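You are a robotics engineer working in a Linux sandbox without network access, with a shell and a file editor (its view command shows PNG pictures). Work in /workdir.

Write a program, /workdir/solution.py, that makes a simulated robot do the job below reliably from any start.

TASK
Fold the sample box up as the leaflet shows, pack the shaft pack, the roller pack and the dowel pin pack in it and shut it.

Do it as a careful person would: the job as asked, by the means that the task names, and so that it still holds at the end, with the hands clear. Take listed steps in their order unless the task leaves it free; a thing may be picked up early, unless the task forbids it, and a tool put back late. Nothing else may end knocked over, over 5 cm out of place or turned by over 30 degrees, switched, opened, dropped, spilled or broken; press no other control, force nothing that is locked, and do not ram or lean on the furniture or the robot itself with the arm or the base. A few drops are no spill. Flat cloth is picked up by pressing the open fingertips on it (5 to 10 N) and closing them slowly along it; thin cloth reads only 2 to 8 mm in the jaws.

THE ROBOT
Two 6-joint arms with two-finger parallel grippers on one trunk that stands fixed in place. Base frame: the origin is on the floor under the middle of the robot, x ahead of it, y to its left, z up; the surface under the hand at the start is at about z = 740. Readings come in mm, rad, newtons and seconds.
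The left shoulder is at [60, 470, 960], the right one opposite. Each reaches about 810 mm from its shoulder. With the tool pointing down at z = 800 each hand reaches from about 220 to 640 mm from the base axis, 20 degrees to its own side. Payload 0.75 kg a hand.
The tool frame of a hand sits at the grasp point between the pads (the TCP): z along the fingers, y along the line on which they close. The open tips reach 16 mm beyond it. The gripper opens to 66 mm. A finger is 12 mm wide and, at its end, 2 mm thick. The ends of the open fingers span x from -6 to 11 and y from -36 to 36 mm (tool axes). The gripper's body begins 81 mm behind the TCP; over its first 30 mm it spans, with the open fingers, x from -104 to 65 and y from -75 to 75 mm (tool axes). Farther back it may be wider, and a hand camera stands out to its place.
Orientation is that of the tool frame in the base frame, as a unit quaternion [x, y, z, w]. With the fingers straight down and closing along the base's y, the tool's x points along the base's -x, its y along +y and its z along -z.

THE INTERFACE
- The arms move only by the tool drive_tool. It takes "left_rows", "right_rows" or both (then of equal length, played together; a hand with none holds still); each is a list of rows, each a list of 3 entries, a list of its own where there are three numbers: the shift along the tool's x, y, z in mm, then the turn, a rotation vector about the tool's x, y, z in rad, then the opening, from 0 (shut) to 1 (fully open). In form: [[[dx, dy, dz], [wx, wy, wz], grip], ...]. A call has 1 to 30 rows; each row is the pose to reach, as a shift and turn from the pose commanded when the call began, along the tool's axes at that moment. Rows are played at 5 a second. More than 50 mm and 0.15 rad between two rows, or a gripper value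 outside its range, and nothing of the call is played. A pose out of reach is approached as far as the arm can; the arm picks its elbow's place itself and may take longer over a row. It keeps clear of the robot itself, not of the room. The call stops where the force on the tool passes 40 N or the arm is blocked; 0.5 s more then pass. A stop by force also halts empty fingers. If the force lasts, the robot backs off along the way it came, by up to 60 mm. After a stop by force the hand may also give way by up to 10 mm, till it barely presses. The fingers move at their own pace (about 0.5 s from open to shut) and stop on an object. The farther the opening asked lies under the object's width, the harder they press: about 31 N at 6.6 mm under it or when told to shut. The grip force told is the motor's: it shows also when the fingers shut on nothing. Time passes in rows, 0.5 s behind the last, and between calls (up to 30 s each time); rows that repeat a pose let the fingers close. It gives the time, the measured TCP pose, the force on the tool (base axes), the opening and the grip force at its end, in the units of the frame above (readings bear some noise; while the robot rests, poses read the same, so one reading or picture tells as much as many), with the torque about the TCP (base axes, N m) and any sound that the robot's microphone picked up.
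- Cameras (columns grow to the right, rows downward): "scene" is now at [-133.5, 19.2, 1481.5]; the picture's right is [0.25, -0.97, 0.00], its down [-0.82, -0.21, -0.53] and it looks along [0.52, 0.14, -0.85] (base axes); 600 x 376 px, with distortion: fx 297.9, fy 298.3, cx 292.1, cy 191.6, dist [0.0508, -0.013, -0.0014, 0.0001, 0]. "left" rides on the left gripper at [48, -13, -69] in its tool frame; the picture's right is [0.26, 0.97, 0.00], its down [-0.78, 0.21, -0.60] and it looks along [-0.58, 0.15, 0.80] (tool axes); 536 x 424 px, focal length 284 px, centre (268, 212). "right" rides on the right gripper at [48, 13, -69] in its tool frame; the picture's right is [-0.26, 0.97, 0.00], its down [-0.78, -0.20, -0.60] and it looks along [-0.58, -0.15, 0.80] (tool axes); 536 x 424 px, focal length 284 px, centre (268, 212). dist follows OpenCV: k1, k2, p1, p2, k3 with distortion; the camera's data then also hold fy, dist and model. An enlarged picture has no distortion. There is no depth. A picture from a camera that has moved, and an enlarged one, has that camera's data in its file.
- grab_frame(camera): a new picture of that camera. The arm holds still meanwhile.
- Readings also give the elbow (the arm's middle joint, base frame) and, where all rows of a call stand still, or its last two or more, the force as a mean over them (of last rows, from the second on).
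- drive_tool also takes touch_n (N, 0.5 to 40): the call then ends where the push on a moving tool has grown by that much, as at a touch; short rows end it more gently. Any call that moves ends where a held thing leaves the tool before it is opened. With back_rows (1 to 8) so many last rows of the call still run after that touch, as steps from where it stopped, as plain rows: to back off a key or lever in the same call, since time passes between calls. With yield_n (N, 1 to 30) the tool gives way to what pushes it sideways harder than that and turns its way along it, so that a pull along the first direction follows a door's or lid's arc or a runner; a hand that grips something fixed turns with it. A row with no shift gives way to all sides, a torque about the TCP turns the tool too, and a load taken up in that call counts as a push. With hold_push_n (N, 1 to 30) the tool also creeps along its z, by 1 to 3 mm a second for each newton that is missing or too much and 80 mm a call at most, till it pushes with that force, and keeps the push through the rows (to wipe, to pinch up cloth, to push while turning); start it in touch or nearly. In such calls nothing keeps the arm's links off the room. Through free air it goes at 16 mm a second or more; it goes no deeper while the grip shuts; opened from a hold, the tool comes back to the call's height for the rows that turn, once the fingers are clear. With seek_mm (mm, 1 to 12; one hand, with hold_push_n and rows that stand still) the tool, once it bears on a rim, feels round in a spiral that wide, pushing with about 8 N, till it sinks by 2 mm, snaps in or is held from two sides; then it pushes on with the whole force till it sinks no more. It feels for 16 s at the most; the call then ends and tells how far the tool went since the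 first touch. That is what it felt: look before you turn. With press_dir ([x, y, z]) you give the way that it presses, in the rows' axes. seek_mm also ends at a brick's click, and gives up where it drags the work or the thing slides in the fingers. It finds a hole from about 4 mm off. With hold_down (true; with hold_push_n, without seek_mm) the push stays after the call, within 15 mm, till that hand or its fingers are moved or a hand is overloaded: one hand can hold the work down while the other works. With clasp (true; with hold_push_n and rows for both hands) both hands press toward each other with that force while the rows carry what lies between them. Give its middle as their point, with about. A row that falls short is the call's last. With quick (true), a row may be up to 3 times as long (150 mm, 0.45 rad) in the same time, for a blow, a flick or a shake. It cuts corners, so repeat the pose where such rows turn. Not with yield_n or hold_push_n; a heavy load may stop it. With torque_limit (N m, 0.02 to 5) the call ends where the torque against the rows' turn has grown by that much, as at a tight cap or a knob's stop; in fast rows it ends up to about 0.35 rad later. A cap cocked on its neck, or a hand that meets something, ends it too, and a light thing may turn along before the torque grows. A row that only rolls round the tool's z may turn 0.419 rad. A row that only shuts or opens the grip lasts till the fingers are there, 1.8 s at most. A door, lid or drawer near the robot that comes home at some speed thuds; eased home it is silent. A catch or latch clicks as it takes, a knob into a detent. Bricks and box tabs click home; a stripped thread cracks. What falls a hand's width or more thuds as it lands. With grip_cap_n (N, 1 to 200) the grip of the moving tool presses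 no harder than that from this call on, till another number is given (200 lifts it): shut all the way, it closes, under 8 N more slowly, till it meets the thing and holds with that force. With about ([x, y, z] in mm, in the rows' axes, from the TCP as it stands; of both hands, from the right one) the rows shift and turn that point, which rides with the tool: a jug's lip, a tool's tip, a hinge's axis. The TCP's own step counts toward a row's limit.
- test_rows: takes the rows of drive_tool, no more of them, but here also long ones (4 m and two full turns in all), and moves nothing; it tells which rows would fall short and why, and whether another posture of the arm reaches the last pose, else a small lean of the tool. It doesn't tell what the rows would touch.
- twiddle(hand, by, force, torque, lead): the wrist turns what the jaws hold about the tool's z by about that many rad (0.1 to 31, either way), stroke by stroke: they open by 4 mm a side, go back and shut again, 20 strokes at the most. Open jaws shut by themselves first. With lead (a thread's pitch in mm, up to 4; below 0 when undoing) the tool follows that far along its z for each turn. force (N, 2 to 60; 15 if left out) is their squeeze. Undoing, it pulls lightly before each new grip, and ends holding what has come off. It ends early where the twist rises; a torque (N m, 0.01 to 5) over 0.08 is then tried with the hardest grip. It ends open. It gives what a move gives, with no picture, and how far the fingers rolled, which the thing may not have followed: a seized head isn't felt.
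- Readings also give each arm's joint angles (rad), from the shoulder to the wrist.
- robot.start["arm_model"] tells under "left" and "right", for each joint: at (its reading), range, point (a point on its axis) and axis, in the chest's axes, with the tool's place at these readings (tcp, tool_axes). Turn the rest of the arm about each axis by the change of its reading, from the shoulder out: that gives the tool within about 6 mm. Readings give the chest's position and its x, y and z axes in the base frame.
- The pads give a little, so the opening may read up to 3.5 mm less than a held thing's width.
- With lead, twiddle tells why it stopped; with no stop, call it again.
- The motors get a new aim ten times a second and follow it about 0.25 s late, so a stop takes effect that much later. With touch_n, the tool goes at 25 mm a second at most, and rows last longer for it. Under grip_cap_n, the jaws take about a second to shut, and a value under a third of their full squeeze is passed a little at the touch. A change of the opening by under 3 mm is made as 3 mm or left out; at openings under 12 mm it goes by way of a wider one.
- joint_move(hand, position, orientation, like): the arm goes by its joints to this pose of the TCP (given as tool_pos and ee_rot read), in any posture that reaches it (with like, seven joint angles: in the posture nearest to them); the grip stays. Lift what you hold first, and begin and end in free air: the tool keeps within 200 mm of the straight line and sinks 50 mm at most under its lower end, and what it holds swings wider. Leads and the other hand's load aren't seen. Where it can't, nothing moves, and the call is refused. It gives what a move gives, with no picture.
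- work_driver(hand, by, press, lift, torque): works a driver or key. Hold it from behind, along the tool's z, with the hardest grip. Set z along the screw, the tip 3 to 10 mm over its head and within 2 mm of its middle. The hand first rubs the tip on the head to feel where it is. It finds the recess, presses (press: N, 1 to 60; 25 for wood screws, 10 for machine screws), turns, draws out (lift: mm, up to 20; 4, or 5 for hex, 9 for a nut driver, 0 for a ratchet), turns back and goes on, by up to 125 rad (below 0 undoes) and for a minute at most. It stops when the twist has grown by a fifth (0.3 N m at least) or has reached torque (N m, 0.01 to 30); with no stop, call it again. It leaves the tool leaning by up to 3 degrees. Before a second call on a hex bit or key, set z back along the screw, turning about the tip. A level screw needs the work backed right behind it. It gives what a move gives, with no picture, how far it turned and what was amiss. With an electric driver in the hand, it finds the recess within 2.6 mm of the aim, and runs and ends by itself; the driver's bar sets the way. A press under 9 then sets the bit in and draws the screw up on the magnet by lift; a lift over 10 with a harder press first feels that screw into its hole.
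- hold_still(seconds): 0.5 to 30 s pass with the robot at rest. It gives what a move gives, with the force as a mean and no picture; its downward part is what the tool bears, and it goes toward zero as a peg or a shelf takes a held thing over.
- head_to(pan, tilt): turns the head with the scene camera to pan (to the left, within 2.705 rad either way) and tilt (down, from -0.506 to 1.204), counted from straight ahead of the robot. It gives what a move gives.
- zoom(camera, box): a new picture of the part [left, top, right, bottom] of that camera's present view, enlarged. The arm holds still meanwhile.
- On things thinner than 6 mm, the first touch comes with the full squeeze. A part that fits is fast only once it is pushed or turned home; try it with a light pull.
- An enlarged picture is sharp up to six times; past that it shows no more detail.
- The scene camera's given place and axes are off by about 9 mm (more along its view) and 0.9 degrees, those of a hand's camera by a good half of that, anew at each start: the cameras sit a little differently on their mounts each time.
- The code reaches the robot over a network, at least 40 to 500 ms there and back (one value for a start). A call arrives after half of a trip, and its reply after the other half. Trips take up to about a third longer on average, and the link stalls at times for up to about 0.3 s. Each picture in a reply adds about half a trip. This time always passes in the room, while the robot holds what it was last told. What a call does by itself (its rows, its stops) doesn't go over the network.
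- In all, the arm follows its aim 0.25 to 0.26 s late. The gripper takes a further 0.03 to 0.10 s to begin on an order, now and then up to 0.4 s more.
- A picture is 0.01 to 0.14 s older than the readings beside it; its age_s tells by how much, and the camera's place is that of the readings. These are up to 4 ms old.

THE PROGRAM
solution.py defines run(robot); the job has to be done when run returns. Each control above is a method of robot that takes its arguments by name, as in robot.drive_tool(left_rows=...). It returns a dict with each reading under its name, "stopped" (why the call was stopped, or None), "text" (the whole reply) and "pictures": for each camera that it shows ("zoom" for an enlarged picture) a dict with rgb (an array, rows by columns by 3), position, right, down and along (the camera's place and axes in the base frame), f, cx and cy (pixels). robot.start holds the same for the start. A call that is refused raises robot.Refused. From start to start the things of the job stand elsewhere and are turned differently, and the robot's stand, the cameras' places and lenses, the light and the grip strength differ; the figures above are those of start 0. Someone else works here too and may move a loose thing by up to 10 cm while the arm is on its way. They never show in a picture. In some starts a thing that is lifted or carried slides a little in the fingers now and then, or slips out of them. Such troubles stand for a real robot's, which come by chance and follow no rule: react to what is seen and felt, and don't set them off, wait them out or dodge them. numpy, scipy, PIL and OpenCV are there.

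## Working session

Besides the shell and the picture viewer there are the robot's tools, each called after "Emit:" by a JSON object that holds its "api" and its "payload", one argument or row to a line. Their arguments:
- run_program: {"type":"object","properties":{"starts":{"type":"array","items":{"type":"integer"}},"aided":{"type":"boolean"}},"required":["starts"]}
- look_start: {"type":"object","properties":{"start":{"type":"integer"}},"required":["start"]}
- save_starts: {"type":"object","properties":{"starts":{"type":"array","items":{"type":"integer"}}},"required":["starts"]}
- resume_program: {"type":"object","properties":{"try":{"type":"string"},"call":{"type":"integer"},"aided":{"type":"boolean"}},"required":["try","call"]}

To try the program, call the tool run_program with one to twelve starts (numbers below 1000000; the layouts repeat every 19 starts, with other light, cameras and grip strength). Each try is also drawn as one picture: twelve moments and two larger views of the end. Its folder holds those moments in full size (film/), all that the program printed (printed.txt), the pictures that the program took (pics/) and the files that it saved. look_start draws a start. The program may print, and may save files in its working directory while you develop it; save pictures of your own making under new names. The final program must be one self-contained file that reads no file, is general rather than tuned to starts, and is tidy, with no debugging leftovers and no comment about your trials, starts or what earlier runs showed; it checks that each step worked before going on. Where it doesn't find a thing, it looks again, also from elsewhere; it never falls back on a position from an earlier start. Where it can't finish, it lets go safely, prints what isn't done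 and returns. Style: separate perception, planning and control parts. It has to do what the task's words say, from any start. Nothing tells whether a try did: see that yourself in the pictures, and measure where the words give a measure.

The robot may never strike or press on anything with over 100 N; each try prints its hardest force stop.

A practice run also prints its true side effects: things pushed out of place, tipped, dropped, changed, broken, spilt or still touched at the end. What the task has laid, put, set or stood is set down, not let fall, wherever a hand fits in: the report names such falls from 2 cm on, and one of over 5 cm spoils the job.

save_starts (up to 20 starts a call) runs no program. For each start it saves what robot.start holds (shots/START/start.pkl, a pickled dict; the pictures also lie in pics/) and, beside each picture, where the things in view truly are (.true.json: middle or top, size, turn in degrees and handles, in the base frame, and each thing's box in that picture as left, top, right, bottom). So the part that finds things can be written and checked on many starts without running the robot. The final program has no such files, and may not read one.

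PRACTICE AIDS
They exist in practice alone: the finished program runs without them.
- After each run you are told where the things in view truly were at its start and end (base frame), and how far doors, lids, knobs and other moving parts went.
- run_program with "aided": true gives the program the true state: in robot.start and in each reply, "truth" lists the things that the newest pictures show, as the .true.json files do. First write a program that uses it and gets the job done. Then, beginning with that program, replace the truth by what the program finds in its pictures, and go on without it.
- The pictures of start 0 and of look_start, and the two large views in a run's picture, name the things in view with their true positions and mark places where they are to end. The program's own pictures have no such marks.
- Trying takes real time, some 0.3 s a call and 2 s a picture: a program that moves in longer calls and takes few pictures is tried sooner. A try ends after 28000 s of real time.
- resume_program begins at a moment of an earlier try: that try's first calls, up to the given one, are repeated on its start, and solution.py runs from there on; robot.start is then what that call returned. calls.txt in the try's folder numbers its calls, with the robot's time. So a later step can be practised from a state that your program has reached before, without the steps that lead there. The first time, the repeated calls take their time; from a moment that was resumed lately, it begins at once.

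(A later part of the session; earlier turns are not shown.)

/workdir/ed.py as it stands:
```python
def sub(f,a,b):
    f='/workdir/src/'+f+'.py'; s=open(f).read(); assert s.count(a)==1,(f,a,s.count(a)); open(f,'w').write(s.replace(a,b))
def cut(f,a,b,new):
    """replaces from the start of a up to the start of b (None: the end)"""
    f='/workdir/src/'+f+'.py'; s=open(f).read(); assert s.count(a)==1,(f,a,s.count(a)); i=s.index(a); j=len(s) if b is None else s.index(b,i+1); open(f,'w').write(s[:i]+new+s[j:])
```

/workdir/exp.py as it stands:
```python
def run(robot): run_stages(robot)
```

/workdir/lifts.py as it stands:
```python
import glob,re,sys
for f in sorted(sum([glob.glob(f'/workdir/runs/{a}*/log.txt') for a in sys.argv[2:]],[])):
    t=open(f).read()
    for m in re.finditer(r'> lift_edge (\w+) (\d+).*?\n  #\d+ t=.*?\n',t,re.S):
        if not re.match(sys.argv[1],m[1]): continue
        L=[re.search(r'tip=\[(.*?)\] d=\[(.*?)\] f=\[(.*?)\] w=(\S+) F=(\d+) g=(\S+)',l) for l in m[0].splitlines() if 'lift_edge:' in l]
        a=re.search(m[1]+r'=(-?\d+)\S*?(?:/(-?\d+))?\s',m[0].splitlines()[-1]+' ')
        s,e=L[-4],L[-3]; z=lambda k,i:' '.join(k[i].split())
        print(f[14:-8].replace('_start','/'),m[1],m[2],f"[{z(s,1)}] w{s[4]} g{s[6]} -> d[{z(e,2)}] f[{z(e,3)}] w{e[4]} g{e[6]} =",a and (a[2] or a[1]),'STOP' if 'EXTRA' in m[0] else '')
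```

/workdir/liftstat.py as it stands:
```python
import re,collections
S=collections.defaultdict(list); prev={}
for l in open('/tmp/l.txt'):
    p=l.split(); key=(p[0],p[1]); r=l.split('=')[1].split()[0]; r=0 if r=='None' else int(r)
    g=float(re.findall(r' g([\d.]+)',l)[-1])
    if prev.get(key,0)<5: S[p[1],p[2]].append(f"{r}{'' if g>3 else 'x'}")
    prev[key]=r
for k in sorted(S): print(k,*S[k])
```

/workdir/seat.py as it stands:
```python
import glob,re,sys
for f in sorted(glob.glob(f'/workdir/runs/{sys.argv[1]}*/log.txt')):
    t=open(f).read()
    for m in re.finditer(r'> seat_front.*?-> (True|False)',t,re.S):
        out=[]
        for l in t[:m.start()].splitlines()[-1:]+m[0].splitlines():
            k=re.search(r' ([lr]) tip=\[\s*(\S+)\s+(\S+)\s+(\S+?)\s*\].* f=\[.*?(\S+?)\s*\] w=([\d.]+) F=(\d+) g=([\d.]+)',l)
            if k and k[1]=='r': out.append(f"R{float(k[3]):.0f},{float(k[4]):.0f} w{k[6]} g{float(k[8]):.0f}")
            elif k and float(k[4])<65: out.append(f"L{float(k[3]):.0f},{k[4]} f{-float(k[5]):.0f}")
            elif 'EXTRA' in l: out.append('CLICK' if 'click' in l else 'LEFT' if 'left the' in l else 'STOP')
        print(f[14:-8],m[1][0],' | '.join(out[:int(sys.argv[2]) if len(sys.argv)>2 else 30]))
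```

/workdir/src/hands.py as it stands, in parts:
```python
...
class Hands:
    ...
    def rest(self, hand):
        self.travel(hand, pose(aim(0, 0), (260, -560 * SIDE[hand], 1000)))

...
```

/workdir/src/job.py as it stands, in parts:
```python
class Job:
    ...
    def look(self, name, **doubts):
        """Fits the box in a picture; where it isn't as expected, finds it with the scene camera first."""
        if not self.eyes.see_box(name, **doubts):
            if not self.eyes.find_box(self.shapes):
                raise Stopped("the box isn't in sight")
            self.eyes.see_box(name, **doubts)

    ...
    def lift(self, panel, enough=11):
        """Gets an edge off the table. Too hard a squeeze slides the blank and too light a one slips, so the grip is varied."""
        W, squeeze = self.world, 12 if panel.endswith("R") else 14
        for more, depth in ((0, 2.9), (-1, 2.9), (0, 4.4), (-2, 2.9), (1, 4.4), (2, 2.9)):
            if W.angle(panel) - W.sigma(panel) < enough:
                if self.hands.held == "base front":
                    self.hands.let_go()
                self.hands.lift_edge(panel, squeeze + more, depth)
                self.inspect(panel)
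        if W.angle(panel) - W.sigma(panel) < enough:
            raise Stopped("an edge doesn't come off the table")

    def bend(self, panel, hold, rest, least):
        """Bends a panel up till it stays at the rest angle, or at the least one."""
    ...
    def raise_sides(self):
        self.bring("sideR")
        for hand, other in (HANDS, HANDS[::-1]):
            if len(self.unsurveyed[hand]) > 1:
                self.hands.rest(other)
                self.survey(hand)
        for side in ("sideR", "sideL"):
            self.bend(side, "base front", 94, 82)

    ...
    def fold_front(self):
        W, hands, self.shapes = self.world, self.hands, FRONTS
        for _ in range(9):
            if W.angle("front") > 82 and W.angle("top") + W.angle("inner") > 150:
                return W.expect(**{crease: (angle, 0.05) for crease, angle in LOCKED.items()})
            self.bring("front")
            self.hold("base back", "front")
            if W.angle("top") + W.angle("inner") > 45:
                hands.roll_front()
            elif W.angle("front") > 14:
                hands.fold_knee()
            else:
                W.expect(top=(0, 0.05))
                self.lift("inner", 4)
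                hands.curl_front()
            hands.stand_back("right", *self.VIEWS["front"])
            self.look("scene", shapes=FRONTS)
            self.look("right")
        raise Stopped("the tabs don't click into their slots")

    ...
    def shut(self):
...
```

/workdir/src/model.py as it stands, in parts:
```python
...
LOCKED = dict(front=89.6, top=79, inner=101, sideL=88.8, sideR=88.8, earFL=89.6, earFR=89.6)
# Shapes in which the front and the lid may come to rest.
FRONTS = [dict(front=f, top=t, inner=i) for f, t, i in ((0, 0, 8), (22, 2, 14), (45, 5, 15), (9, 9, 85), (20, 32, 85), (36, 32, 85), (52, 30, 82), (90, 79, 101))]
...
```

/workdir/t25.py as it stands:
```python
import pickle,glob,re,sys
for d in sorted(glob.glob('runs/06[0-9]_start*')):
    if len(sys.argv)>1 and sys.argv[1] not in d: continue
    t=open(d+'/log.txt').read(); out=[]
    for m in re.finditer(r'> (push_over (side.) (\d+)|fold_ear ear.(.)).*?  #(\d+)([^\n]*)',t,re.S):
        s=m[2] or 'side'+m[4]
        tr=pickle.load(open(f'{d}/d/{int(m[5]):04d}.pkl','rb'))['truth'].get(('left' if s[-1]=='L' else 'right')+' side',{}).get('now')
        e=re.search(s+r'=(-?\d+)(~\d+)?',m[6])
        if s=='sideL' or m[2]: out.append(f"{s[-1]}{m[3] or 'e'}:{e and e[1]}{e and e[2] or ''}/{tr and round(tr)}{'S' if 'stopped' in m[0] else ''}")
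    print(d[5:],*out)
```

```bash
cd /workdir && cat > /tmp/e.py <<'E'
from ed import *
sub('job','''        for side in ("sideR", "sideL"):
            self.bend(side, "base front", 94, 82)''','''        for side, rest, least in (("sideR", 94, 82), ("sideL", 100, 86)):
            self.bend(side, "base front", rest, least)''')
sub('job','''        for more, depth in ((0, 2.9), (-1, 2.9), (0, 4.4), (-2, 2.9), (1, 4.4), (2, 2.9)):''','''        depths = (4.4, 4.4, 5.6, 2.9, 4.4, 2.9) if panel == "sideR" else (2.9, 2.9, 4.4, 2.9, 4.4, 2.9)
        for more, depth in zip((0, -1, 0, -2, 1, 2), depths):''')
sub('job','''        W, hands, self.shapes = self.world, self.hands, FRONTS
        for _ in range(9):''','''        W, hands, self.shapes = self.world, self.hands, FRONTS
        for _ in range(9):''')
E
PYTHONPATH=. python3 /tmp/e.py; cat src/eyes.py; grep -n "def guess_shape" -A22 src/vision.py
```

```text
class Eyes:
    """Takes pictures and brings the world up to date with them."""

    PACK_AREAS = (cuboid(200, 640, -400, 130, TABLE, TABLE), cuboid(200, 700, -600, -130, TABLE, TABLE), cuboid(200, 700, -150, 350, TABLE, TABLE))

    def __init__(self, robot, world, control):
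        self.robot, self.world, self.control, self.scene = robot, world, control, None

    def picture(self, name, box=None):
        """A new picture, with the parts that the robot itself hides marked."""
        reply = self.robot.zoom(camera=name, box=box) if box else self.robot.grab_frame(camera=name)
        cam = Camera(reply["pictures"]["zoom" if box else name])
        if name in HANDS:
            cam.hand, cam.q = name, self.control.arms[name].q.copy()
        to_camera = inv(self.world.camera(cam))
        for hand, arm in self.control.arms.items():
            tool = to_camera @ self.control.tool(hand)
            grow = cam.f[0] * (0.035 if hand == name else 0.012)
            for side in (1, -1):
                cam.block(apply(tool, finger_corners(side, arm.width)), grow)
            if hand != name:
                for body in HAND_BODY:
                    cam.block(apply(tool, body), grow)
                elbow, wrist = forward(hand, arm.q)[1][2:4]
                for link in ((SHOULDER[hand], elbow), (elbow, wrist)):
                    cam.block(apply(to_camera, np.vstack([end + cuboid(-32, 32, -32, 32, -32, 32) for end in link])), grow)
        if name == "scene":
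            cam.block(apply(to_camera, TRUNK_PLATE), 3)
        return cam

    def overview(self):
        self.scene = self.picture("scene")
        return TopView(self.scene, self.world.camera(self.scene))

    def close_up(self, points):
        """An enlarged scene picture that takes in these points."""
        px, size = self.scene.project(points, self.world.camera(self.scene)), self.scene.size
        half = size / 2 * np.clip(((px.max(0) - px.min(0) + 16) / size).max(), 0.2, 1.0)
        middle = np.clip((px.max(0) + px.min(0)) / 2, half, size - half)
        return self.picture("scene", [int(c) for c in (*(middle - half), *(middle + half))])

    def box_picture(self, name):
        if name in HANDS:
            return self.picture(name)
        frames = fold(self.world.angles())
        return self.close_up(np.vstack([apply(self.world.box() @ frames[n], p.corners) for n, p in PANELS.items()]))

    def see_box(self, name, shapes=(), ear=None):
        """Fits the box in a new picture. It may have one of the shapes instead of the expected one, and the ear may stand anywhere."""
        W, cam = self.world, self.box_picture(name)
        before = W.x.copy(), W.P.copy()
        if shapes:
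            W.guess_shape(cam, shapes)
        if ear:
            W.guess_ear(cam, ear)
        if W.see_box(cam):
            return True
        W.x, W.P = before
        return False

    def find_box(self, shapes, anywhere=False):
        """Looks for the box with the scene camera, round its last place or all over the table."""
        W, known, view = self.world, self.world.box(), self.overview()
        radius, spread = (1000, 180) if anywhere else (200, 40)
        yaws = yaw_of(known) + np.arange(-spread, spread, 2.5)
        finds = [view.find_box({**W.angles(), **shape}, known[:2, 3], radius, yaws) for shape in ({}, *shapes)]
        for T in (max(finds, key=lambda find: find[1])[0], known):
            W.place(T, 14, 3)
            if self.see_box("scene", shapes):
                return True
        return False

    def see_room(self):
        view = self.overview()
        self.world.leaflet, self.world.table_end = view.find_leaflet(), view.find_table_end()

    def note_pack(self, cam, name):
        """Looks for a pack in a picture. Walls of the box that stand before its last known place may hide part of it."""
        W, blocked = self.world, cam.blocked.copy()
        T, known = W.camera(cam), W.packs.get(name)
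        for panel, frame in fold(W.angles()).items():
            frame = W.box() @ frame
            if known and abs(frame[2, 2]) < 0.7 and apply(inv(frame), [T[:3, 3], known.pose[:3, 3]])[:, 2].prod() < 0:
                cam.block(apply(inv(T) @ frame, PANELS[panel].corners), 2)
        pack = find_pack(cam, T, name, W.floor)
        cam.blocked = blocked
        if pack and pack.seen > 0.25:
            W.packs[name] = pack
            return pack
        return None

    def still_there(self, name):
        """Whether the right hand, just over a pack, sees it where it was."""
        known = self.world.packs[name]
        pack = self.note_pack(self.picture("right"), name)
        if pack and gap(pack.pose, known.pose)[0] < 9 and abs(pack.pose[:3, 0] @ known.pose[:3, 1]) < 0.17:
            self.world.packs[name] = known
            return True
        return False

    def see_packs(self, names):
        """Looks for packs with the scene camera; gives those that it didn't find."""
        for area in self.PACK_AREAS:
            if names:
                cam = self.close_up(area)
                names = [name for name in names if not self.note_pack(cam, name)]
        return names
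277:    def guess_shape(self, cam, shapes):
278-        """Takes the one of these sets of crease angles whose outline covers the card's colour best, unless the expected one does about as well."""
279-        T, angles = inv(self.box()) @ self.camera(cam), self.angles()
280-        card = card_colour(cam.smooth) * (cam.blocked == 0)
281-
282-        def cover(shape):
283-            return card[silhouette(cam, T, fold({**angles, **shape})) > 0].sum()
284-
285-        best = max(shapes, key=cover)
286-        if cover(best) < cover({}) + 0.02 * abs(cover({})):
287-            best = {crease: angles[crease] for crease in best}
288-        self.expect(**{crease: (angle, max(self.sigma(crease), 7)) for crease, angle in best.items()})
289-
290-    def see_box(self, cam):
291-        """Fits the box in a picture and takes the result in, if enough of the rim was found."""
292-        T0, angles = inv(self.box()) @ self.camera(cam), self.x[self.FOLDS].copy()
293-        free = np.flatnonzero(np.diag(self.P)[self.FOLDS] > 0.01)
294-
295-        def observed(x):
296-            D = inv(T0) @ inv(self.box(x)) @ self.camera(cam, x)
297-            return np.r_[D[:3, 3], rotvec(D[:3, :3]), (x[self.FOLDS] - angles)[free]]
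298-
299-        def state(y):
```

```bash
cd /workdir && cat > /tmp/e.py <<'E'
from ed import *
sub('job','''            self.look("scene", shapes=FRONTS)
''','''            self.look("scene", shapes=FRONTS if self.control.clicks else FRONTS[:-1])
''')
sub('model','''# Shapes in which the front and the lid may come to rest.''','''# Shapes in which the front and the lid may come to rest; the last ones are locked and shut.''')
E
PYTHONPATH=. python3 /tmp/e.py
./mk exp.py && ./dr 5 18 2>&1 | cut -c1-200 | tail -30
```

```text
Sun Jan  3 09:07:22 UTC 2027
start 5
  unsurveyed {'left': 0, 'right': 1}
  move dow [251, -273, -162] -> [280, -284, 0] ([8, 0, 0], 66, 0, np.True_)
  move rol [259, -85, -133] -> [379, -277, 0] ([8, 0, 0], 66, 0, np.True_)
  move sha [411, -79, -54] -> [526, -274, 0] ([0, 0, 0], 66, 0, np.True_)
  stand [320, 196, 9] ['sideR'] 16 0s
  stand [427, 53, 21] ['sideL'] 16 1s
  stand [392, -44, 5] ['back ears'] 5 1s
  ! drag:1720 go left+right {'body-earFR': 1}
  stand [392, 13, 8] ['front'] 9 0s
  ! press:1685 go right {'body-front': 6, 'body-top': 4, 'body-inner': 6}
  ! stand_back:1649 go right {'body-front': 6, 'body-top': 4, 'body-inner': 6}
  stand [405, -79, 1] ['wingL', 'flap', 'packs', 'lid'] 16 2s
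  ! tuck_flap:1947 jump right {'fing-flap': 10, 'fing-lid': 10}
  sim s 1071
start 18
  unsurveyed {'left': 0, 'right': 3}
  move rol [370, -101, -104] -> [379, -267, 0] ([0, 0, 0], 66, 0, np.True_)
  move sha [296, 48, 21] -> [526, -264, 0] ([0, 0, 0], 66, 45, np.True_)
  move dow [457, 37, 105] -> [280, -274, 0] ([16, -10, 0], 66, 75, np.True_)
  stand [415, 121, 8] ['sideR', 'sideL', 'back ears'] 14 3s
  stand [394, 13, 8] ['front ears', 'front'] 9 1s
  stand [397, -75, -1] ['wingL', 'flap', 'packs', 'lid'] 16 1s
  sim s 1014
```

Emit:
{"api": "run_program", "payload": {
  "starts": [28,32,39,43,46,54,55,56],
  "aided": true
}}

```text
start 28: the program ran to its end; ended at 1005 s after 600 calls; force stops 4, the hardest at 45 N; side effects: none; picture: runs/063_start28/film.png
truly, at the start (base frame, mm): sample box middle [449.0, 279.0, 741.0], turned 33.0 degrees; shaft pack middle [280.0, -40.0, 752.0], turned 128.0 degrees; sample box inside top [449.0, 280.0, 743.0], turned 33.0 degrees; roller pack middle [406.0, -105.0, 754.0], turned 97.0 degrees; dowel pin pack middle [515.0, -56.0, 750.0], turned -139.0 degrees; sample box left side middle [346.0, 211.0, 741.0], turned to 0.0 degrees (shut 90.0, open 0.0); sample box left back ear middle [288.0, 301.0, 741.0], turned to 0.0 degrees (shut 90.0, open 0.0); sample box back wall middle [390.0, 369.0, 741.0], turned to -0.0 degrees (shut 90.0, open 0.0); sample box left front ear middle [405.0, 121.0, 741.0], turned to -0.0 degrees (shut 90.0, open 0.0); sample box front wall middle [509.0, 188.0, 741.0], turned to -0.0 degrees (shut 90.0, open 0.0); sample box left lid wing middle [238.0, 397.0, 741.0], turned to 0.0 degrees (shut 90.0, open 0.0); sample box lid middle [334.0, 455.0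, 741.0], turned to 0.0 degrees (shut 90.0, open 0.0); sample box wall top middle [525.0, 163.0, 741.0], turned to -0.0 degrees (shut 90.0, open 0.0); sample box right side middle [553.0, 346.0, 741.0], turned to 0.0 degrees (shut 90.0, open 0.0); sample box right back ear middle [494.0, 436.0, 741.0], turned to 0.0 degrees (shut 90.0, open 0.0); sample box inner wall middle [541.0, 138.0, 741.0], turned to -0.0 degrees (shut 90.0, open 0.0)
truly, at the end (base frame, mm): sample box middle [386.0, -70.0, 741.0], turned -3.0 degrees; sample box inside top [386.0, -68.0, 743.0], turned -3.0 degrees
truly, parts that move: sample box left side turns from 90 (shut) to 0 (open) degrees: 0 at the start, 0 to 155.1 on the way, 89.5 at the end; sample box left back ear turns from 90 (shut) to 0 (open) degrees: 0 at the start, -63.5 to 161.8 on the way, 90 at the end; sample box back wall turns from 90 (shut) to 0 (open) degrees: -0 at the start, -1 to 90.5 on the way, 87.6 at the end; sample box left front ear turns from 90 (shut) to 0 (open) degrees: -0 at the start, -63.7 to 160.7 on the way, 89.6 at the end; sample box front wall turns from 90 (shut) to 0 (open) degrees: -0 at the start, -0.1 to 90.6 on the way, 89.6 at the end; sample box left lid wing turns from 90 (shut) to 0 (open) degrees: 0 at the start, 0 to 171.6 on the way, 95 at the end; sample box lid turns from 90 (shut) to 0 (open) degrees: 0 at the start, -2 to 92.3 on the way, 92.3 at the end; sample box wall top turns from 90 (shut) to 0 (open) degrees: -0 at the start, -0.2 to 79.5 on the way, 77.2 at the end

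start 32: the program ran to its end; ended at 915 s after 639 calls; force stops 6, the hardest at 40 N; side effects: none; picture: runs/063_start32/film.png
truly, at the start (base frame, mm): sample box middle [348.0, 208.0, 741.0], turned -8.0 degrees; shaft pack middle [524.0, -1.0, 752.0], turned 161.0 degrees; sample box inside top [348.0, 210.0, 743.0], turned -8.0 degrees; roller pack middle [302.0, -178.0, 754.0], turned -113.0 degrees; dowel pin pack middle [271.0, -68.0, 750.0], turned -140.0 degrees; sample box right back ear middle [485.0, 298.0, 741.0], turned to 0.0 degrees (shut 90.0, open 0.0); sample box back wall middle [363.0, 315.0, 741.0], turned to -0.0 degrees (shut 90.0, open 0.0); sample box right side middle [470.0, 192.0, 741.0], turned to 0.0 degrees (shut 90.0, open 0.0); sample box right lid wing middle [488.0, 406.0, 741.0], turned to 0.0 degrees (shut 90.0, open 0.0); sample box lid middle [376.0, 417.0, 741.0], turned to 0.0 degrees (shut 90.0, open 0.0); sample box inner wall middle [326.0, 42.0, 741.0], turned to -0.0 degrees (shut 90.0, open 0.0); sample box wall top middle [330.0, 71.0, 741.0], turned to -0.0 degrees (shut 90.0, open 0.0); sample box left back ear middle [241.0, 331.0, 741.0], turned to 0.0 degrees (shut 90.0, open 0.0); sample box right front ear middle [456.0, 85.0, 741.0], turned to -0.0 degrees (shut 90.0, open 0.0); sample box front wall middle [334.0, 101.0, 741.0], turned to -0.0 degrees (shut 90.0, open 0.0); leaflet middle [673.0, 358.0, 873.0], turned -85.0 degrees
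truly, at the end (base frame, mm): sample box middle [373.0, -57.0, 741.0], turned 2.0 degrees; dowel pin pack middle [404.0, -68.0, 753.0], turned -89.0 degrees
truly, parts that move: sample box right back ear turns from 90 (shut) to 0 (open) degrees: 0 at the start, -72.3 to 159.5 on the way, 90 at the end; sample box back wall turns from 90 (shut) to 0 (open) degrees: -0 at the start, -1 to 90.5 on the way, 87.6 at the end; sample box right side turns from 90 (shut) to 0 (open) degrees: 0 at the start, 0 to 160.2 on the way, 89.5 at the end; sample box right lid wing turns from 90 (shut) to 0 (open) degrees: 0 at the start, 0 to 171.6 on the way, 95.5 at the end; sample box lid turns from 90 (shut) to 0 (open) degrees: 0 at the start, -1.9 to 92.3 on the way, 92.3 at the end; sample box inner wall turns from 90 (shut) to 0 (open) degrees: -0 at the start, -0 to 154.8 on the way, 102.3 at the end; sample box wall top turns from 90 (shut) to 0 (open) degrees: -0 at the start, -0.3 to 80.7 on the way, 76.7 at the end; sample box left back ear turns from 90 (shut) to 0 (open) degrees: 0 at the start, -73.1 to 162 on the way, 90 at the end

start 39: the program ran to its end; ended at 1027 s after 604 calls; force stops 2, the hardest at 40 N; side effects: none; picture: runs/063_start39/film.png
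truly, at the start (base frame, mm): sample box middle [453.0, 269.0, 741.0], turned 35.0 degrees; shaft pack middle [418.0, 27.0, 752.0], turned -8.0 degrees; sample box inside top [452.0, 271.0, 743.0], turned 35.0 degrees; roller pack middle [251.0, -64.0, 754.0], turned -20.0 degrees; dowel pin pack middle [434.0, -85.0, 750.0], turned -27.0 degrees; sample box back wall middle [391.0, 358.0, 741.0], turned to 0.0 degrees (shut 90.0, open 0.0); sample box left back ear middle [291.0, 287.0, 741.0], turned to 0.0 degrees (shut 90.0, open 0.0); sample box lid middle [332.0, 442.0, 741.0], turned to -0.0 degrees (shut 90.0, open 0.0); sample box left side middle [352.0, 199.0, 741.0], turned to -0.0 degrees (shut 90.0, open 0.0); sample box right back ear middle [492.0, 428.0, 741.0], turned to 0.0 degrees (shut 90.0, open 0.0); sample box left lid wing middle [238.0, 380.0, 741.0], turned to 0.0 degrees (shut 90.0, open 0.0); sample box right side middle [554.0, 340.0, 741.0], turned to 0.0 degrees (shut 90.0, open 0.0); sample box right lid wing middle [422.0, 510.0, 741.0], turned to 0.0 degrees (shut 90.0, open 0.0); sample box front wall middle [516.0, 181.0, 742.0], turned to -0.0 degrees (shut 90.0, open 0.0); sample box left front ear middle [414.0, 111.0, 742.0], turned to -0.0 degrees (shut 90.0, open 0.0); sample box wall top middle [533.0, 156.0, 741.0], turned to 0.0 degrees (shut 90.0, open 0.0)
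truly, at the end (base frame, mm): sample box middle [405.0, -76.0, 741.0], turned 0.0 degrees; roller pack middle [371.0, -90.0, 757.0], turned 91.0 degrees
truly, parts that move: sample box back wall turns from 90 (shut) to 0 (open) degrees: 0 at the start, -0.5 to 90.5 on the way, 87.6 at the end; sample box left back ear turns from 90 (shut) to 0 (open) degrees: 0 at the start, -45.4 to 162.1 on the way, 90 at the end; sample box lid turns from 90 (shut) to 0 (open) degrees: -0 at the start, -1.9 to 92.2 on the way, 92.2 at the end; sample box left side turns from 90 (shut) to 0 (open) degrees: -0 at the start, -0 to 151.5 on the way, 89.5 at the end; sample box right back ear turns from 90 (shut) to 0 (open) degrees: 0 at the start, -73.6 to 160.3 on the way, 89.5 at the end; sample box left lid wing turns from 90 (shut) to 0 (open) degrees: 0 at the start, 0 to 170.5 on the way, 95.1 at the end; sample box right side turns from 90 (shut) to 0 (open) degrees: 0 at the start, 0 to 160.3 on the way, 89.5 at the end; sample box right lid wing turns from 90 (shut) to 0 (open) degrees: 0 at the start, 0 to 172 on the way, 91.8 at the end

start 43: the program ran to its end; ended at 954 s after 638 calls; force stops 4, the hardest at 40 N; side effects: none; picture: runs/063_start43/film.png
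truly, at the start (base frame, mm): sample box middle [344.0, 237.0, 741.0], turned 10.0 degrees; shaft pack middle [411.0, -79.0, 752.0], turned -54.0 degrees; sample box inside top [343.0, 239.0, 743.0], turned 10.0 degrees; roller pack middle [259.0, -85.0, 754.0], turned -133.0 degrees; dowel pin pack middle [251.0, -273.0, 750.0], turned -162.0 degrees; leaflet middle [606.0, 296.0, 873.0], turned -83.0 degrees; sample box right side middle [465.0, 258.0, 741.0], turned to 0.0 degrees (shut 90.0, open 0.0); sample box right back ear middle [447.0, 364.0, 741.0], turned to 0.0 degrees (shut 90.0, open 0.0); sample box back wall middle [325.0, 344.0, 741.0], turned to -0.0 degrees (shut 90.0, open 0.0); sample box right front ear middle [483.0, 152.0, 741.0], turned to -0.0 degrees (shut 90.0, open 0.0); sample box front wall middle [362.0, 130.0, 741.0], turned to -0.0 degrees (shut 90.0, open 0.0); sample box wall top middle [367.0, 101.0, 741.0], turned to -0.0 degrees (shut 90.0, open 0.0); sample box right lid wing middle [418.0, 467.0, 741.0], turned to 0.0 degrees (shut 90.0, open 0.0); sample box inner wall middle [372.0, 72.0, 741.0], turned to -0.0 degrees (shut 90.0, open 0.0); sample box lid middle [308.0, 445.0, 741.0], turned to 0.0 degrees (shut 90.0, open 0.0); sample box left side middle [222.0, 216.0, 741.0], turned to 0.0 degrees (shut 90.0, open 0.0)
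truly, at the end (base frame, mm): sample box middle [394.0, -74.0, 741.0], turned -1.0 degrees
truly, parts that move: sample box right side turns from 90 (shut) to 0 (open) degrees: 0 at the start, 0 to 160.2 on the way, 89.5 at the end; sample box right back ear turns from 90 (shut) to 0 (open) degrees: 0 at the start, -72.5 to 160.9 on the way, 89.9 at the end; sample box back wall turns from 90 (shut) to 0 (open) degrees: -0 at the start, -1.1 to 90.5 on the way, 87.6 at the end; sample box right front ear turns from 90 (shut) to 0 (open) degrees: -0 at the start, -75.2 to 159.6 on the way, 89.6 at the end; sample box front wall turns from 90 (shut) to 0 (open) degrees: -0 at the start, -0.1 to 90.6 on the way, 89.6 at the end; sample box wall top turns from 90 (shut) to 0 (open) degrees: -0 at the start, -0.2 to 81.4 on the way, 79 at the end; sample box right lid wing turns from 90 (shut) to 0 (open) degrees: 0 at the start, 0 to 166.4 on the way, 88.4 at the end; sample box inner wall turns from 90 (shut) to 0 (open) degrees: -0 at the start, -0 to 154.8 on the way, 100.1 at the end

start 46: the program ran to its end; ended at 833 s after 552 calls; force stops 1, the hardest at 42 N; side effects: none; picture: runs/063_start46/film.png
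truly, at the start (base frame, mm): sample box middle [452.0, 286.0, 741.0], turned 2.0 degrees; shaft pack middle [360.0, 72.0, 752.0], turned 2.0 degrees; sample box inside top [452.0, 288.0, 743.0], turned 2.0 degrees; roller pack middle [487.0, -61.0, 754.0], turned -93.0 degrees; dowel pin pack middle [596.0, -116.0, 750.0], turned -76.0 degrees; sample box back wall middle [449.0, 394.0, 741.0], turned to -0.0 degrees (shut 90.0, open 0.0); sample box left side middle [329.0, 282.0, 741.0], turned to 0.0 degrees (shut 90.0, open 0.0); sample box left back ear middle [326.0, 390.0, 741.0], turned to 0.0 degrees (shut 90.0, open 0.0); sample box right side middle [575.0, 290.0, 741.0], turned to 0.0 degrees (shut 90.0, open 0.0); sample box right back ear middle [572.0, 397.0, 741.0], turned to 0.0 degrees (shut 90.0, open 0.0); sample box front wall middle [455.0, 178.0, 741.0], turned to -0.0 degrees (shut 90.0, open 0.0); sample box lid middle [446.0, 497.0, 741.0], turned to 0.0 degrees (shut 90.0, open 0.0); sample box wall top middle [456.0, 148.0, 741.0], turned to -0.0 degrees (shut 90.0, open 0.0); sample box left front ear middle [332.0, 175.0, 741.0], turned to -0.0 degrees (shut 90.0, open 0.0); sample box left lid wing middle [333.0, 497.0, 741.0], turned to 0.0 degrees (shut 90.0, open 0.0); sample box right front ear middle [578.0, 182.0, 741.0], turned to -0.0 degrees (shut 90.0, open 0.0)
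truly, at the end (base frame, mm): sample box middle [410.0, -90.0, 741.0], turned 2.0 degrees; shaft pack middle [410.0, -43.0, 755.0], turned 2.0 degrees; dowel pin pack middle [441.0, -101.0, 753.0], turned -88.0 degrees
truly, parts that move: sample box back wall turns from 90 (shut) to 0 (open) degrees: -0 at the start, -0 to 90.5 on the way, 90.3 at the end; sample box left side turns from 90 (shut) to 0 (open) degrees: 0 at the start, 0 to 161.4 on the way, 89.5 at the end; sample box left back ear turns from 90 (shut) to 0 (open) degrees: 0 at the start, -74.6 to 160.2 on the way, 90 at the end; sample box right side turns from 90 (shut) to 0 (open) degrees: 0 at the start, 0 to 160.5 on the way, 89.5 at the end; sample box right back ear turns from 90 (shut) to 0 (open) degrees: 0 at the start, -74.2 to 160.2 on the way, 90 at the end; sample box front wall turns from 90 (shut) to 0 (open) degrees: -0 at the start, -0.1 to 90.5 on the way, 89.7 at the end; sample box lid turns from 90 (shut) to 0 (open) degrees: 0 at the start, -2 to 92.2 on the way, 92.2 at the end; sample box wall top turns from 90 (shut) to 0 (open) degrees: -0 at the start, -0.2 to 79.4 on the way, 75.8 at the end

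start 54: the program ran to its end; ended at 887 s after 580 calls; force stops 7, the hardest at 45 N; side effects: none; picture: runs/063_start54/film.png
truly, at the start (base frame, mm): sample box middle [407.0, 305.0, 741.0], turned -22.0 degrees; shaft pack middle [502.0, -29.0, 752.0], turned 148.0 degrees; sample box inside top [408.0, 306.0, 743.0], turned -22.0 degrees; roller pack middle [329.0, -159.0, 754.0], turned 69.0 degrees; dowel pin pack middle [286.0, -16.0, 750.0], turned -122.0 degrees; sample box left side middle [293.0, 351.0, 741.0], turned to 0.0 degrees (shut 90.0, open 0.0); sample box left back ear middle [334.0, 451.0, 741.0], turned to 0.0 degrees (shut 90.0, open 0.0); sample box back wall middle [448.0, 405.0, 741.0], turned to -0.0 degrees (shut 90.0, open 0.0); sample box left front ear middle [253.0, 252.0, 741.0], turned to -0.0 degrees (shut 90.0, open 0.0); sample box front wall middle [366.0, 204.0, 741.0], turned to -0.0 degrees (shut 90.0, open 0.0); sample box left lid wing middle [384.0, 546.0, 741.0], turned to 0.0 degrees (shut 90.0, open 0.0); sample box lid middle [487.0, 500.0, 741.0], turned to 0.0 degrees (shut 90.0, open 0.0); sample box wall top middle [355.0, 177.0, 741.0], turned to -0.0 degrees (shut 90.0, open 0.0); sample box right side middle [521.0, 258.0, 741.0], turned to 0.0 degrees (shut 90.0, open 0.0); sample box right back ear middle [562.0, 358.0, 741.0], turned to 0.0 degrees (shut 90.0, open 0.0); sample box inner wall middle [344.0, 150.0, 741.0], turned to -0.0 degrees (shut 90.0, open 0.0)
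truly, at the end (base frame, mm): sample box middle [398.0, -73.0, 741.0], turned 6.0 degrees; roller pack middle [364.0, -91.0, 757.0], turned 96.0 degrees
truly, parts that move: sample box left side turns from 90 (shut) to 0 (open) degrees: 0 at the start, 0 to 157.2 on the way, 89.5 at the end; sample box left back ear turns from 90 (shut) to 0 (open) degrees: 0 at the start, -68.9 to 159.4 on the way, 90 at the end; sample box back wall turns from 90 (shut) to 0 (open) degrees: -0 at the start, -0.1 to 90.5 on the way, 87.6 at the end; sample box left front ear turns from 90 (shut) to 0 (open) degrees: -0 at the start, -69.2 to 161 on the way, 89.6 at the end; sample box front wall turns from 90 (shut) to 0 (open) degrees: -0 at the start, -0.1 to 90.6 on the way, 89.6 at the end; sample box left lid wing turns from 90 (shut) to 0 (open) degrees: 0 at the start, 0 to 168.5 on the way, 90.2 at the end; sample box lid turns from 90 (shut) to 0 (open) degrees: 0 at the start, -2 to 92.5 on the way, 92.5 at the end; sample box wall top turns from 90 (shut) to 0 (open) degrees: -0 at the start, -0.3 to 82.7 on the way, 80 at the end

start 55: the program ran to its end; ended at 889 s after 557 calls; force stops 1, the hardest at 41 N; side effects: none; picture: runs/063_start55/film.png
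truly, at the start (base frame, mm): sample box middle [293.0, 161.0, 741.0], turned -2.0 degrees; shaft pack middle [357.0, -91.0, 752.0], turned -2.0 degrees; sample box inside top [293.0, 163.0, 743.0], turned -2.0 degrees; roller pack middle [471.0, -175.0, 754.0], turned -77.0 degrees; dowel pin pack middle [371.0, -287.0, 750.0], turned 67.0 degrees; sample box front wall middle [290.0, 53.0, 741.0], turned to -0.0 degrees (shut 90.0, open 0.0); sample box right side middle [416.0, 158.0, 741.0], turned to 0.0 degrees (shut 90.0, open 0.0); sample box wall top middle [289.0, 23.0, 741.0], turned to -0.0 degrees (shut 90.0, open 0.0); sample box inner wall middle [288.0, -6.0, 741.0], turned to -0.0 degrees (shut 90.0, open 0.0); sample box right front ear middle [413.0, 50.0, 741.0], turned to -0.0 degrees (shut 90.0, open 0.0); sample box back wall middle [296.0, 270.0, 741.0], turned to -0.0 degrees (shut 90.0, open 0.0); sample box right back ear middle [419.0, 265.0, 741.0], turned to 0.0 degrees (shut 90.0, open 0.0); sample box lid middle [299.0, 372.0, 741.0], turned to 0.0 degrees (shut 90.0, open 0.0); sample box right lid wing middle [411.0, 373.0, 741.0], turned to 0.0 degrees (shut 90.0, open 0.0); sample box left lid wing middle [186.0, 379.0, 741.0], turned to 0.0 degrees (shut 90.0, open 0.0)
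truly, at the end (base frame, mm): sample box middle [404.0, -80.0, 741.0], turned 1.0 degrees
truly, parts that move: sample box front wall turns from 90 (shut) to 0 (open) degrees: -0 at the start, -0.1 to 90.5 on the way, 89.6 at the end; sample box right side turns from 90 (shut) to 0 (open) degrees: 0 at the start, 0 to 160.4 on the way, 89.5 at the end; sample box wall top turns from 90 (shut) to 0 (open) degrees: -0 at the start, -0.2 to 79.8 on the way, 77.1 at the end; sample box inner wall turns from 90 (shut) to 0 (open) degrees: -0 at the start, -0 to 154.9 on the way, 101.9 at the end; sample box right front ear turns from 90 (shut) to 0 (open) degrees: -0 at the start, -75.7 to 160.6 on the way, 89.6 at the end; sample box back wall turns from 90 (shut) to 0 (open) degrees: -0 at the start, -0.1 to 90.5 on the way, 90.3 at the end; sample box right back ear turns from 90 (shut) to 0 (open) degrees: 0 at the start, -72.7 to 160.9 on the way, 90 at the end; sample box lid turns from 90 (shut) to 0 (open) degrees: 0 at the start, -2.2 to 92.2 on the way, 92.2 at the end

start 56: the program ran to its end; ended at 1017 s after 597 calls; force stops 4, the hardest at 40 N; side effects: none; picture: runs/063_start56/film.png
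truly, at the start (base frame, mm): sample box middle [320.0, 309.0, 741.0], turned 11.0 degrees; shaft pack middle [296.0, 48.0, 752.0], turned 21.0 degrees; sample box inside top [319.0, 311.0, 743.0], turned 11.0 degrees; roller pack middle [370.0, -101.0, 754.0], turned -104.0 degrees; dowel pin pack middle [457.0, 37.0, 750.0], turned 105.0 degrees; sample box inner wall middle [350.0, 144.0, 741.0], turned to -0.0 degrees (shut 90.0, open 0.0); sample box wall top middle [345.0, 173.0, 741.0], turned to -0.0 degrees (shut 90.0, open 0.0); sample box left front ear middle [218.0, 181.0, 741.0], turned to -0.0 degrees (shut 90.0, open 0.0); sample box front wall middle [340.0, 203.0, 741.0], turned to -0.0 degrees (shut 90.0, open 0.0); sample box right back ear middle [421.0, 437.0, 741.0], turned to 0.0 degrees (shut 90.0, open 0.0); sample box back wall middle [300.0, 415.0, 741.0], turned to -0.0 degrees (shut 90.0, open 0.0); sample box right front ear middle [460.0, 226.0, 741.0], turned to -0.0 degrees (shut 90.0, open 0.0); sample box right side middle [441.0, 332.0, 741.0], turned to 0.0 degrees (shut 90.0, open 0.0); sample box right lid wing middle [391.0, 541.0, 741.0], turned to 0.0 degrees (shut 90.0, open 0.0); sample box left side middle [199.0, 286.0, 741.0], turned to 0.0 degrees (shut 90.0, open 0.0); sample box lid middle [281.0, 517.0, 741.0], turned to 0.0 degrees (shut 90.0, open 0.0)
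truly, at the end (base frame, mm): sample box middle [363.0, -58.0, 741.0], turned 1.0 degrees; new wheel middle [480.0, -800.0, 756.0], turned -78.0 degrees
truly, parts that move: sample box inner wall turns from 90 (shut) to 0 (open) degrees: -0 at the start, -0 to 154.9 on the way, 102.1 at the end; sample box wall top turns from 90 (shut) to 0 (open) degrees: -0 at the start, -0.3 to 79.4 on the way, 77 at the end; sample box left front ear turns from 90 (shut) to 0 (open) degrees: -0 at the start, -74.9 to 159.6 on the way, 89.6 at the end; sample box front wall turns from 90 (shut) to 0 (open) degrees: -0 at the start, -0.1 to 90.5 on the way, 89.6 at the end; sample box right back ear turns from 90 (shut) to 0 (open) degrees: 0 at the start, -74.6 to 160.6 on the way, 90.5 at the end; sample box back wall turns from 90 (shut) to 0 (open) degrees: -0 at the start, -0.1 to 90.5 on the way, 87.7 at the end; sample box right front ear turns from 90 (shut) to 0 (open) degrees: -0 at the start, -75.5 to 159.1 on the way, 89.6 at the end; sample box right side turns from 90 (shut) to 0 (open) degrees: 0 at the start, 0 to 160.3 on the way, 89.5 at the end
```

```bash
cd /workdir; W=110 ./sm 63 8 | grep -v "^== \|^END\|stopped in row .* force at" | cut -c1-150; python3 seat.py 063 44 | sed -E 's/ \| /|/g; s/[RL]-[0-9]+,//g' | cut -c1-400; python3 lifts.py '.' 063 > /tmp/l.txt; python3 liftstat.py | grep "sideR\|wing"; python3 t25.py 063
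```

```text
## start28: drag:5 l.sideR:2 take_pack:6 lower_pack:6 
 EXTRA 361 [('heard', 'click, click')]
 NOT THERE shaft pack
## start32: roll_front:2 drag:3 take_pack:7 seat_front:2 lower_pack:7 
 -> False
 EXTRA 348 ['stopped in row 26 (right hand): the held thing left the tool
 EXTRA 379 [('heard', 'click, click')]
## start39: drag:6 l.sideR:2 take_pack:7 l.wingR:2 lower_pack:6 
 EXTRA 217 ['stopped in row 12 (left hand): the held thing left the tool
 EXTRA 343 [('heard', 'click, click')]
 EXTRA 485 ['stopped in row 7 (right hand): the held thing left the tool
Trying again, since stopped in row 7 (right hand): the held thing left the tool
## start43: l.wingL:2 carry:2 drag:5 take_pack:6 l.wingR:2 lower_pack:6 
 EXTRA 360 [('heard', 'click, click')]
 EXTRA 628 ['stopped in row 19 (right hand): the held thing left the tool
## start46: drag:5 take_pack:6 lower_pack:6 
 EXTRA 320 [('heard', 'click, click')]
## start54: carry:2 drag:4 take_pack:6 lower_pack:6 l.sideL:2 
 EXTRA 350 [('heard', 'click, click')]
 EXTRA 571 ['stopped in row 20 (right hand): the held thing left the tool
## start55: drag:3 l.sideR:4 take_pack:6 lower_pack:6 
 EXTRA 329 [('heard', 'click, click')]
## start56: drag:5 p.sideL:2 l.sideR:2 take_pack:6 lower_pack:6 l.sideL:2 
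 #112 t=169 bring:2106 scene NOFIT [275.5 223. 10.8] err=[-39.5 -78. 0.8] 
 EXTRA 370 [('heard', 'click, click')]
 EXTRA 587 ['stopped in row 19 (right hand): the held thing left the tool
063_start28 T 24 w8.4 g18|24 w8.4 g17|61.2 f7|61.2 f15|23 w8.4 g16|61.2 f21|23 w8.4 g17|61.1 f26|23 w8.4 g17|STOP|63.3 f-7|24 w8.4 g17|61.3 f20|21 w13.6 g1|60.6 f26|21 w13.6 g0|60.7 f16|21 w13.6 g1|60.6 f24|21 w10.4 g4|60.5 f29|21 w10.4 g4|STOP|61.2 f-6|21 w8.4 g16|21 w8.4 g16|61.3 f7|61. f16|20 w8.4 g16|60.3 f22|20 w8.4 g16|59.8 f26|CLICK|19 w8.8 g16
063_start32 F 27 w8.8 g19|26 w8.2 g17|60.9 f5|60.6 f16|26 w8.2 g18|60.4 f22|26 w8.5 g18|60.4 f26|26 w8.5 g17|60.3 f28|26 w8.5 g17|60.5 f19|26 w13.6 g1|STOP|62.7 f-12|18 w12.9 g1|30.9 f3|17 w12.9 g1|17 w8.5 g15|60.2 f-8|60.1 f-8|60.8 f-8|60.7 f-8|58.9 f7|29.4 f2|17 w8.5 g14
063_start32 T 20 w8.2 g18|20 w8.2 g18|60.6 f8|60.2 f14|19 w8.5 g18|60.3 f20|19 w8.5 g18|STOP|62.6 f-11|20 w8.5 g18|STOP|61. f-7|19 w8.5 g18|60.2 f17|19 w13.6 g1|STOP|60.9 f-7|19 w12.9 g1|60.2 f16|19 w12.9 g0|60. f26|19 w10.2 g8|STOP|60.7 f-6|18 w9.2 g4|59. f33|CLICK|16 w9.2 g5
063_start39 T 25 w8.4 g17|24 w8.4 g16|61.4 f7|61. f14|22 w9.2 g4|CLICK|58.9 f21
063_start43 T 25 w9.2 g17|24 w8.4 g17|61.7 f7|61.6 f14|24 w8.4 g17|61.6 f20|24 w8.4 g17|61.7 f25|24 w8.4 g16|STOP|63.3 f-8|24 w8.4 g17|61.8 f22|20 w13.4 g0|STOP|61.7 f-1|21 w13.6 g1|61.3 f17|21 w13.4 g0|61.1 f24|21 w11.2 g10|61. f28|21 w11.0 g9|STOP|61.5 f-4|21 w9.0 g4|21 w8.4 g17|62.1 f9|62. f18|21 w8.4 g16|61.5 f22|20 w8.4 g17|61.4 f26|20 w8.4 g17|61.4 f30|20 w8.4 g17|61.2 f20|17 w12.4 g0|CLICK|
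063_start46 T 26 w8.3 g19|26 w8.4 g14|57.9 f4|57.7 f14|24 w9.0 g5|57.7 f21|24 w9.0 g5|56.7 f26|CLICK|24 w9.2 g5
063_start54 T 26 w8.4 g18|26 w8.4 g18|59. f4|58.7 f14|26 w8.4 g18|58.8 f23|26 w8.4 g18|58.8 f26|26 w8.4 g18|STOP|61.4 f-8|26 w8.4 g17|58.3 f18|20 w13.8 g1|58.1 f26|20 w13.8 g1|STOP|59.8 f2|23 w13.5 g1|57.9 f24|23 w11.9 g11|STOP|58.5 f-5|23 w8.4 g17|STOP|58.3 f-5|24 w8.4 g18|24 w8.4 g18|58.9 f3|58.9 f14|23 w8.4 g18|58.4 f23|23 w8.4 g18|STOP|58.8 f-7|23 w8.4 g18|58.6 f28|23 w8.6 g18|58.7 f19|23 w12.
063_start55 T 26 w11.8 g12|24 w8.4 g12|60.2 f5|59.9 f16|22 w9.1 g5|58.6 f22|22 w9.1 g6|CLICK|58.3 f26
063_start56 T 25 w11.2 g17|24 w8.3 g14|60.1 f6|59.3 f15|21 w9.0 g4|57.8 f23|CLICK|21 w9.4 g4
('sideR', '11') 1x
('sideR', '12') 10x 14 5x 17 13 13 -1x 14 5x
('wingL', '13') 19
('wingL', '14') 20 20 18 0x 21 20 21 17
('wingR', '11') 20 22
('wingR', '12') 20 20 -1x 2x 22 21 20 18
063_start28 R163:84/86 L172:91/87S Le:88/85 Le:85/85
063_start32 R163:82/85 L172:91/88S Le:88/85 Le:84/84
063_start39 R163:84/87 L172:91/87S Le:90/86 Le:84/85
063_start43 R163:83/85 L172:89/85S Le:86/85 Le:83/83
063_start46 R163:82/85 L172:92/91S Le:87/85 Le:85/86
063_start54 R163:82/85 L172:90/88S Le:86/83 Le:84/85
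063_start55 R163:83/86 L172:86/89S Le:85/85 Le:86/86
063_start56 R163:84/86 L172:86/89S L174:96/94S Le:91/88 Le:86/86
```

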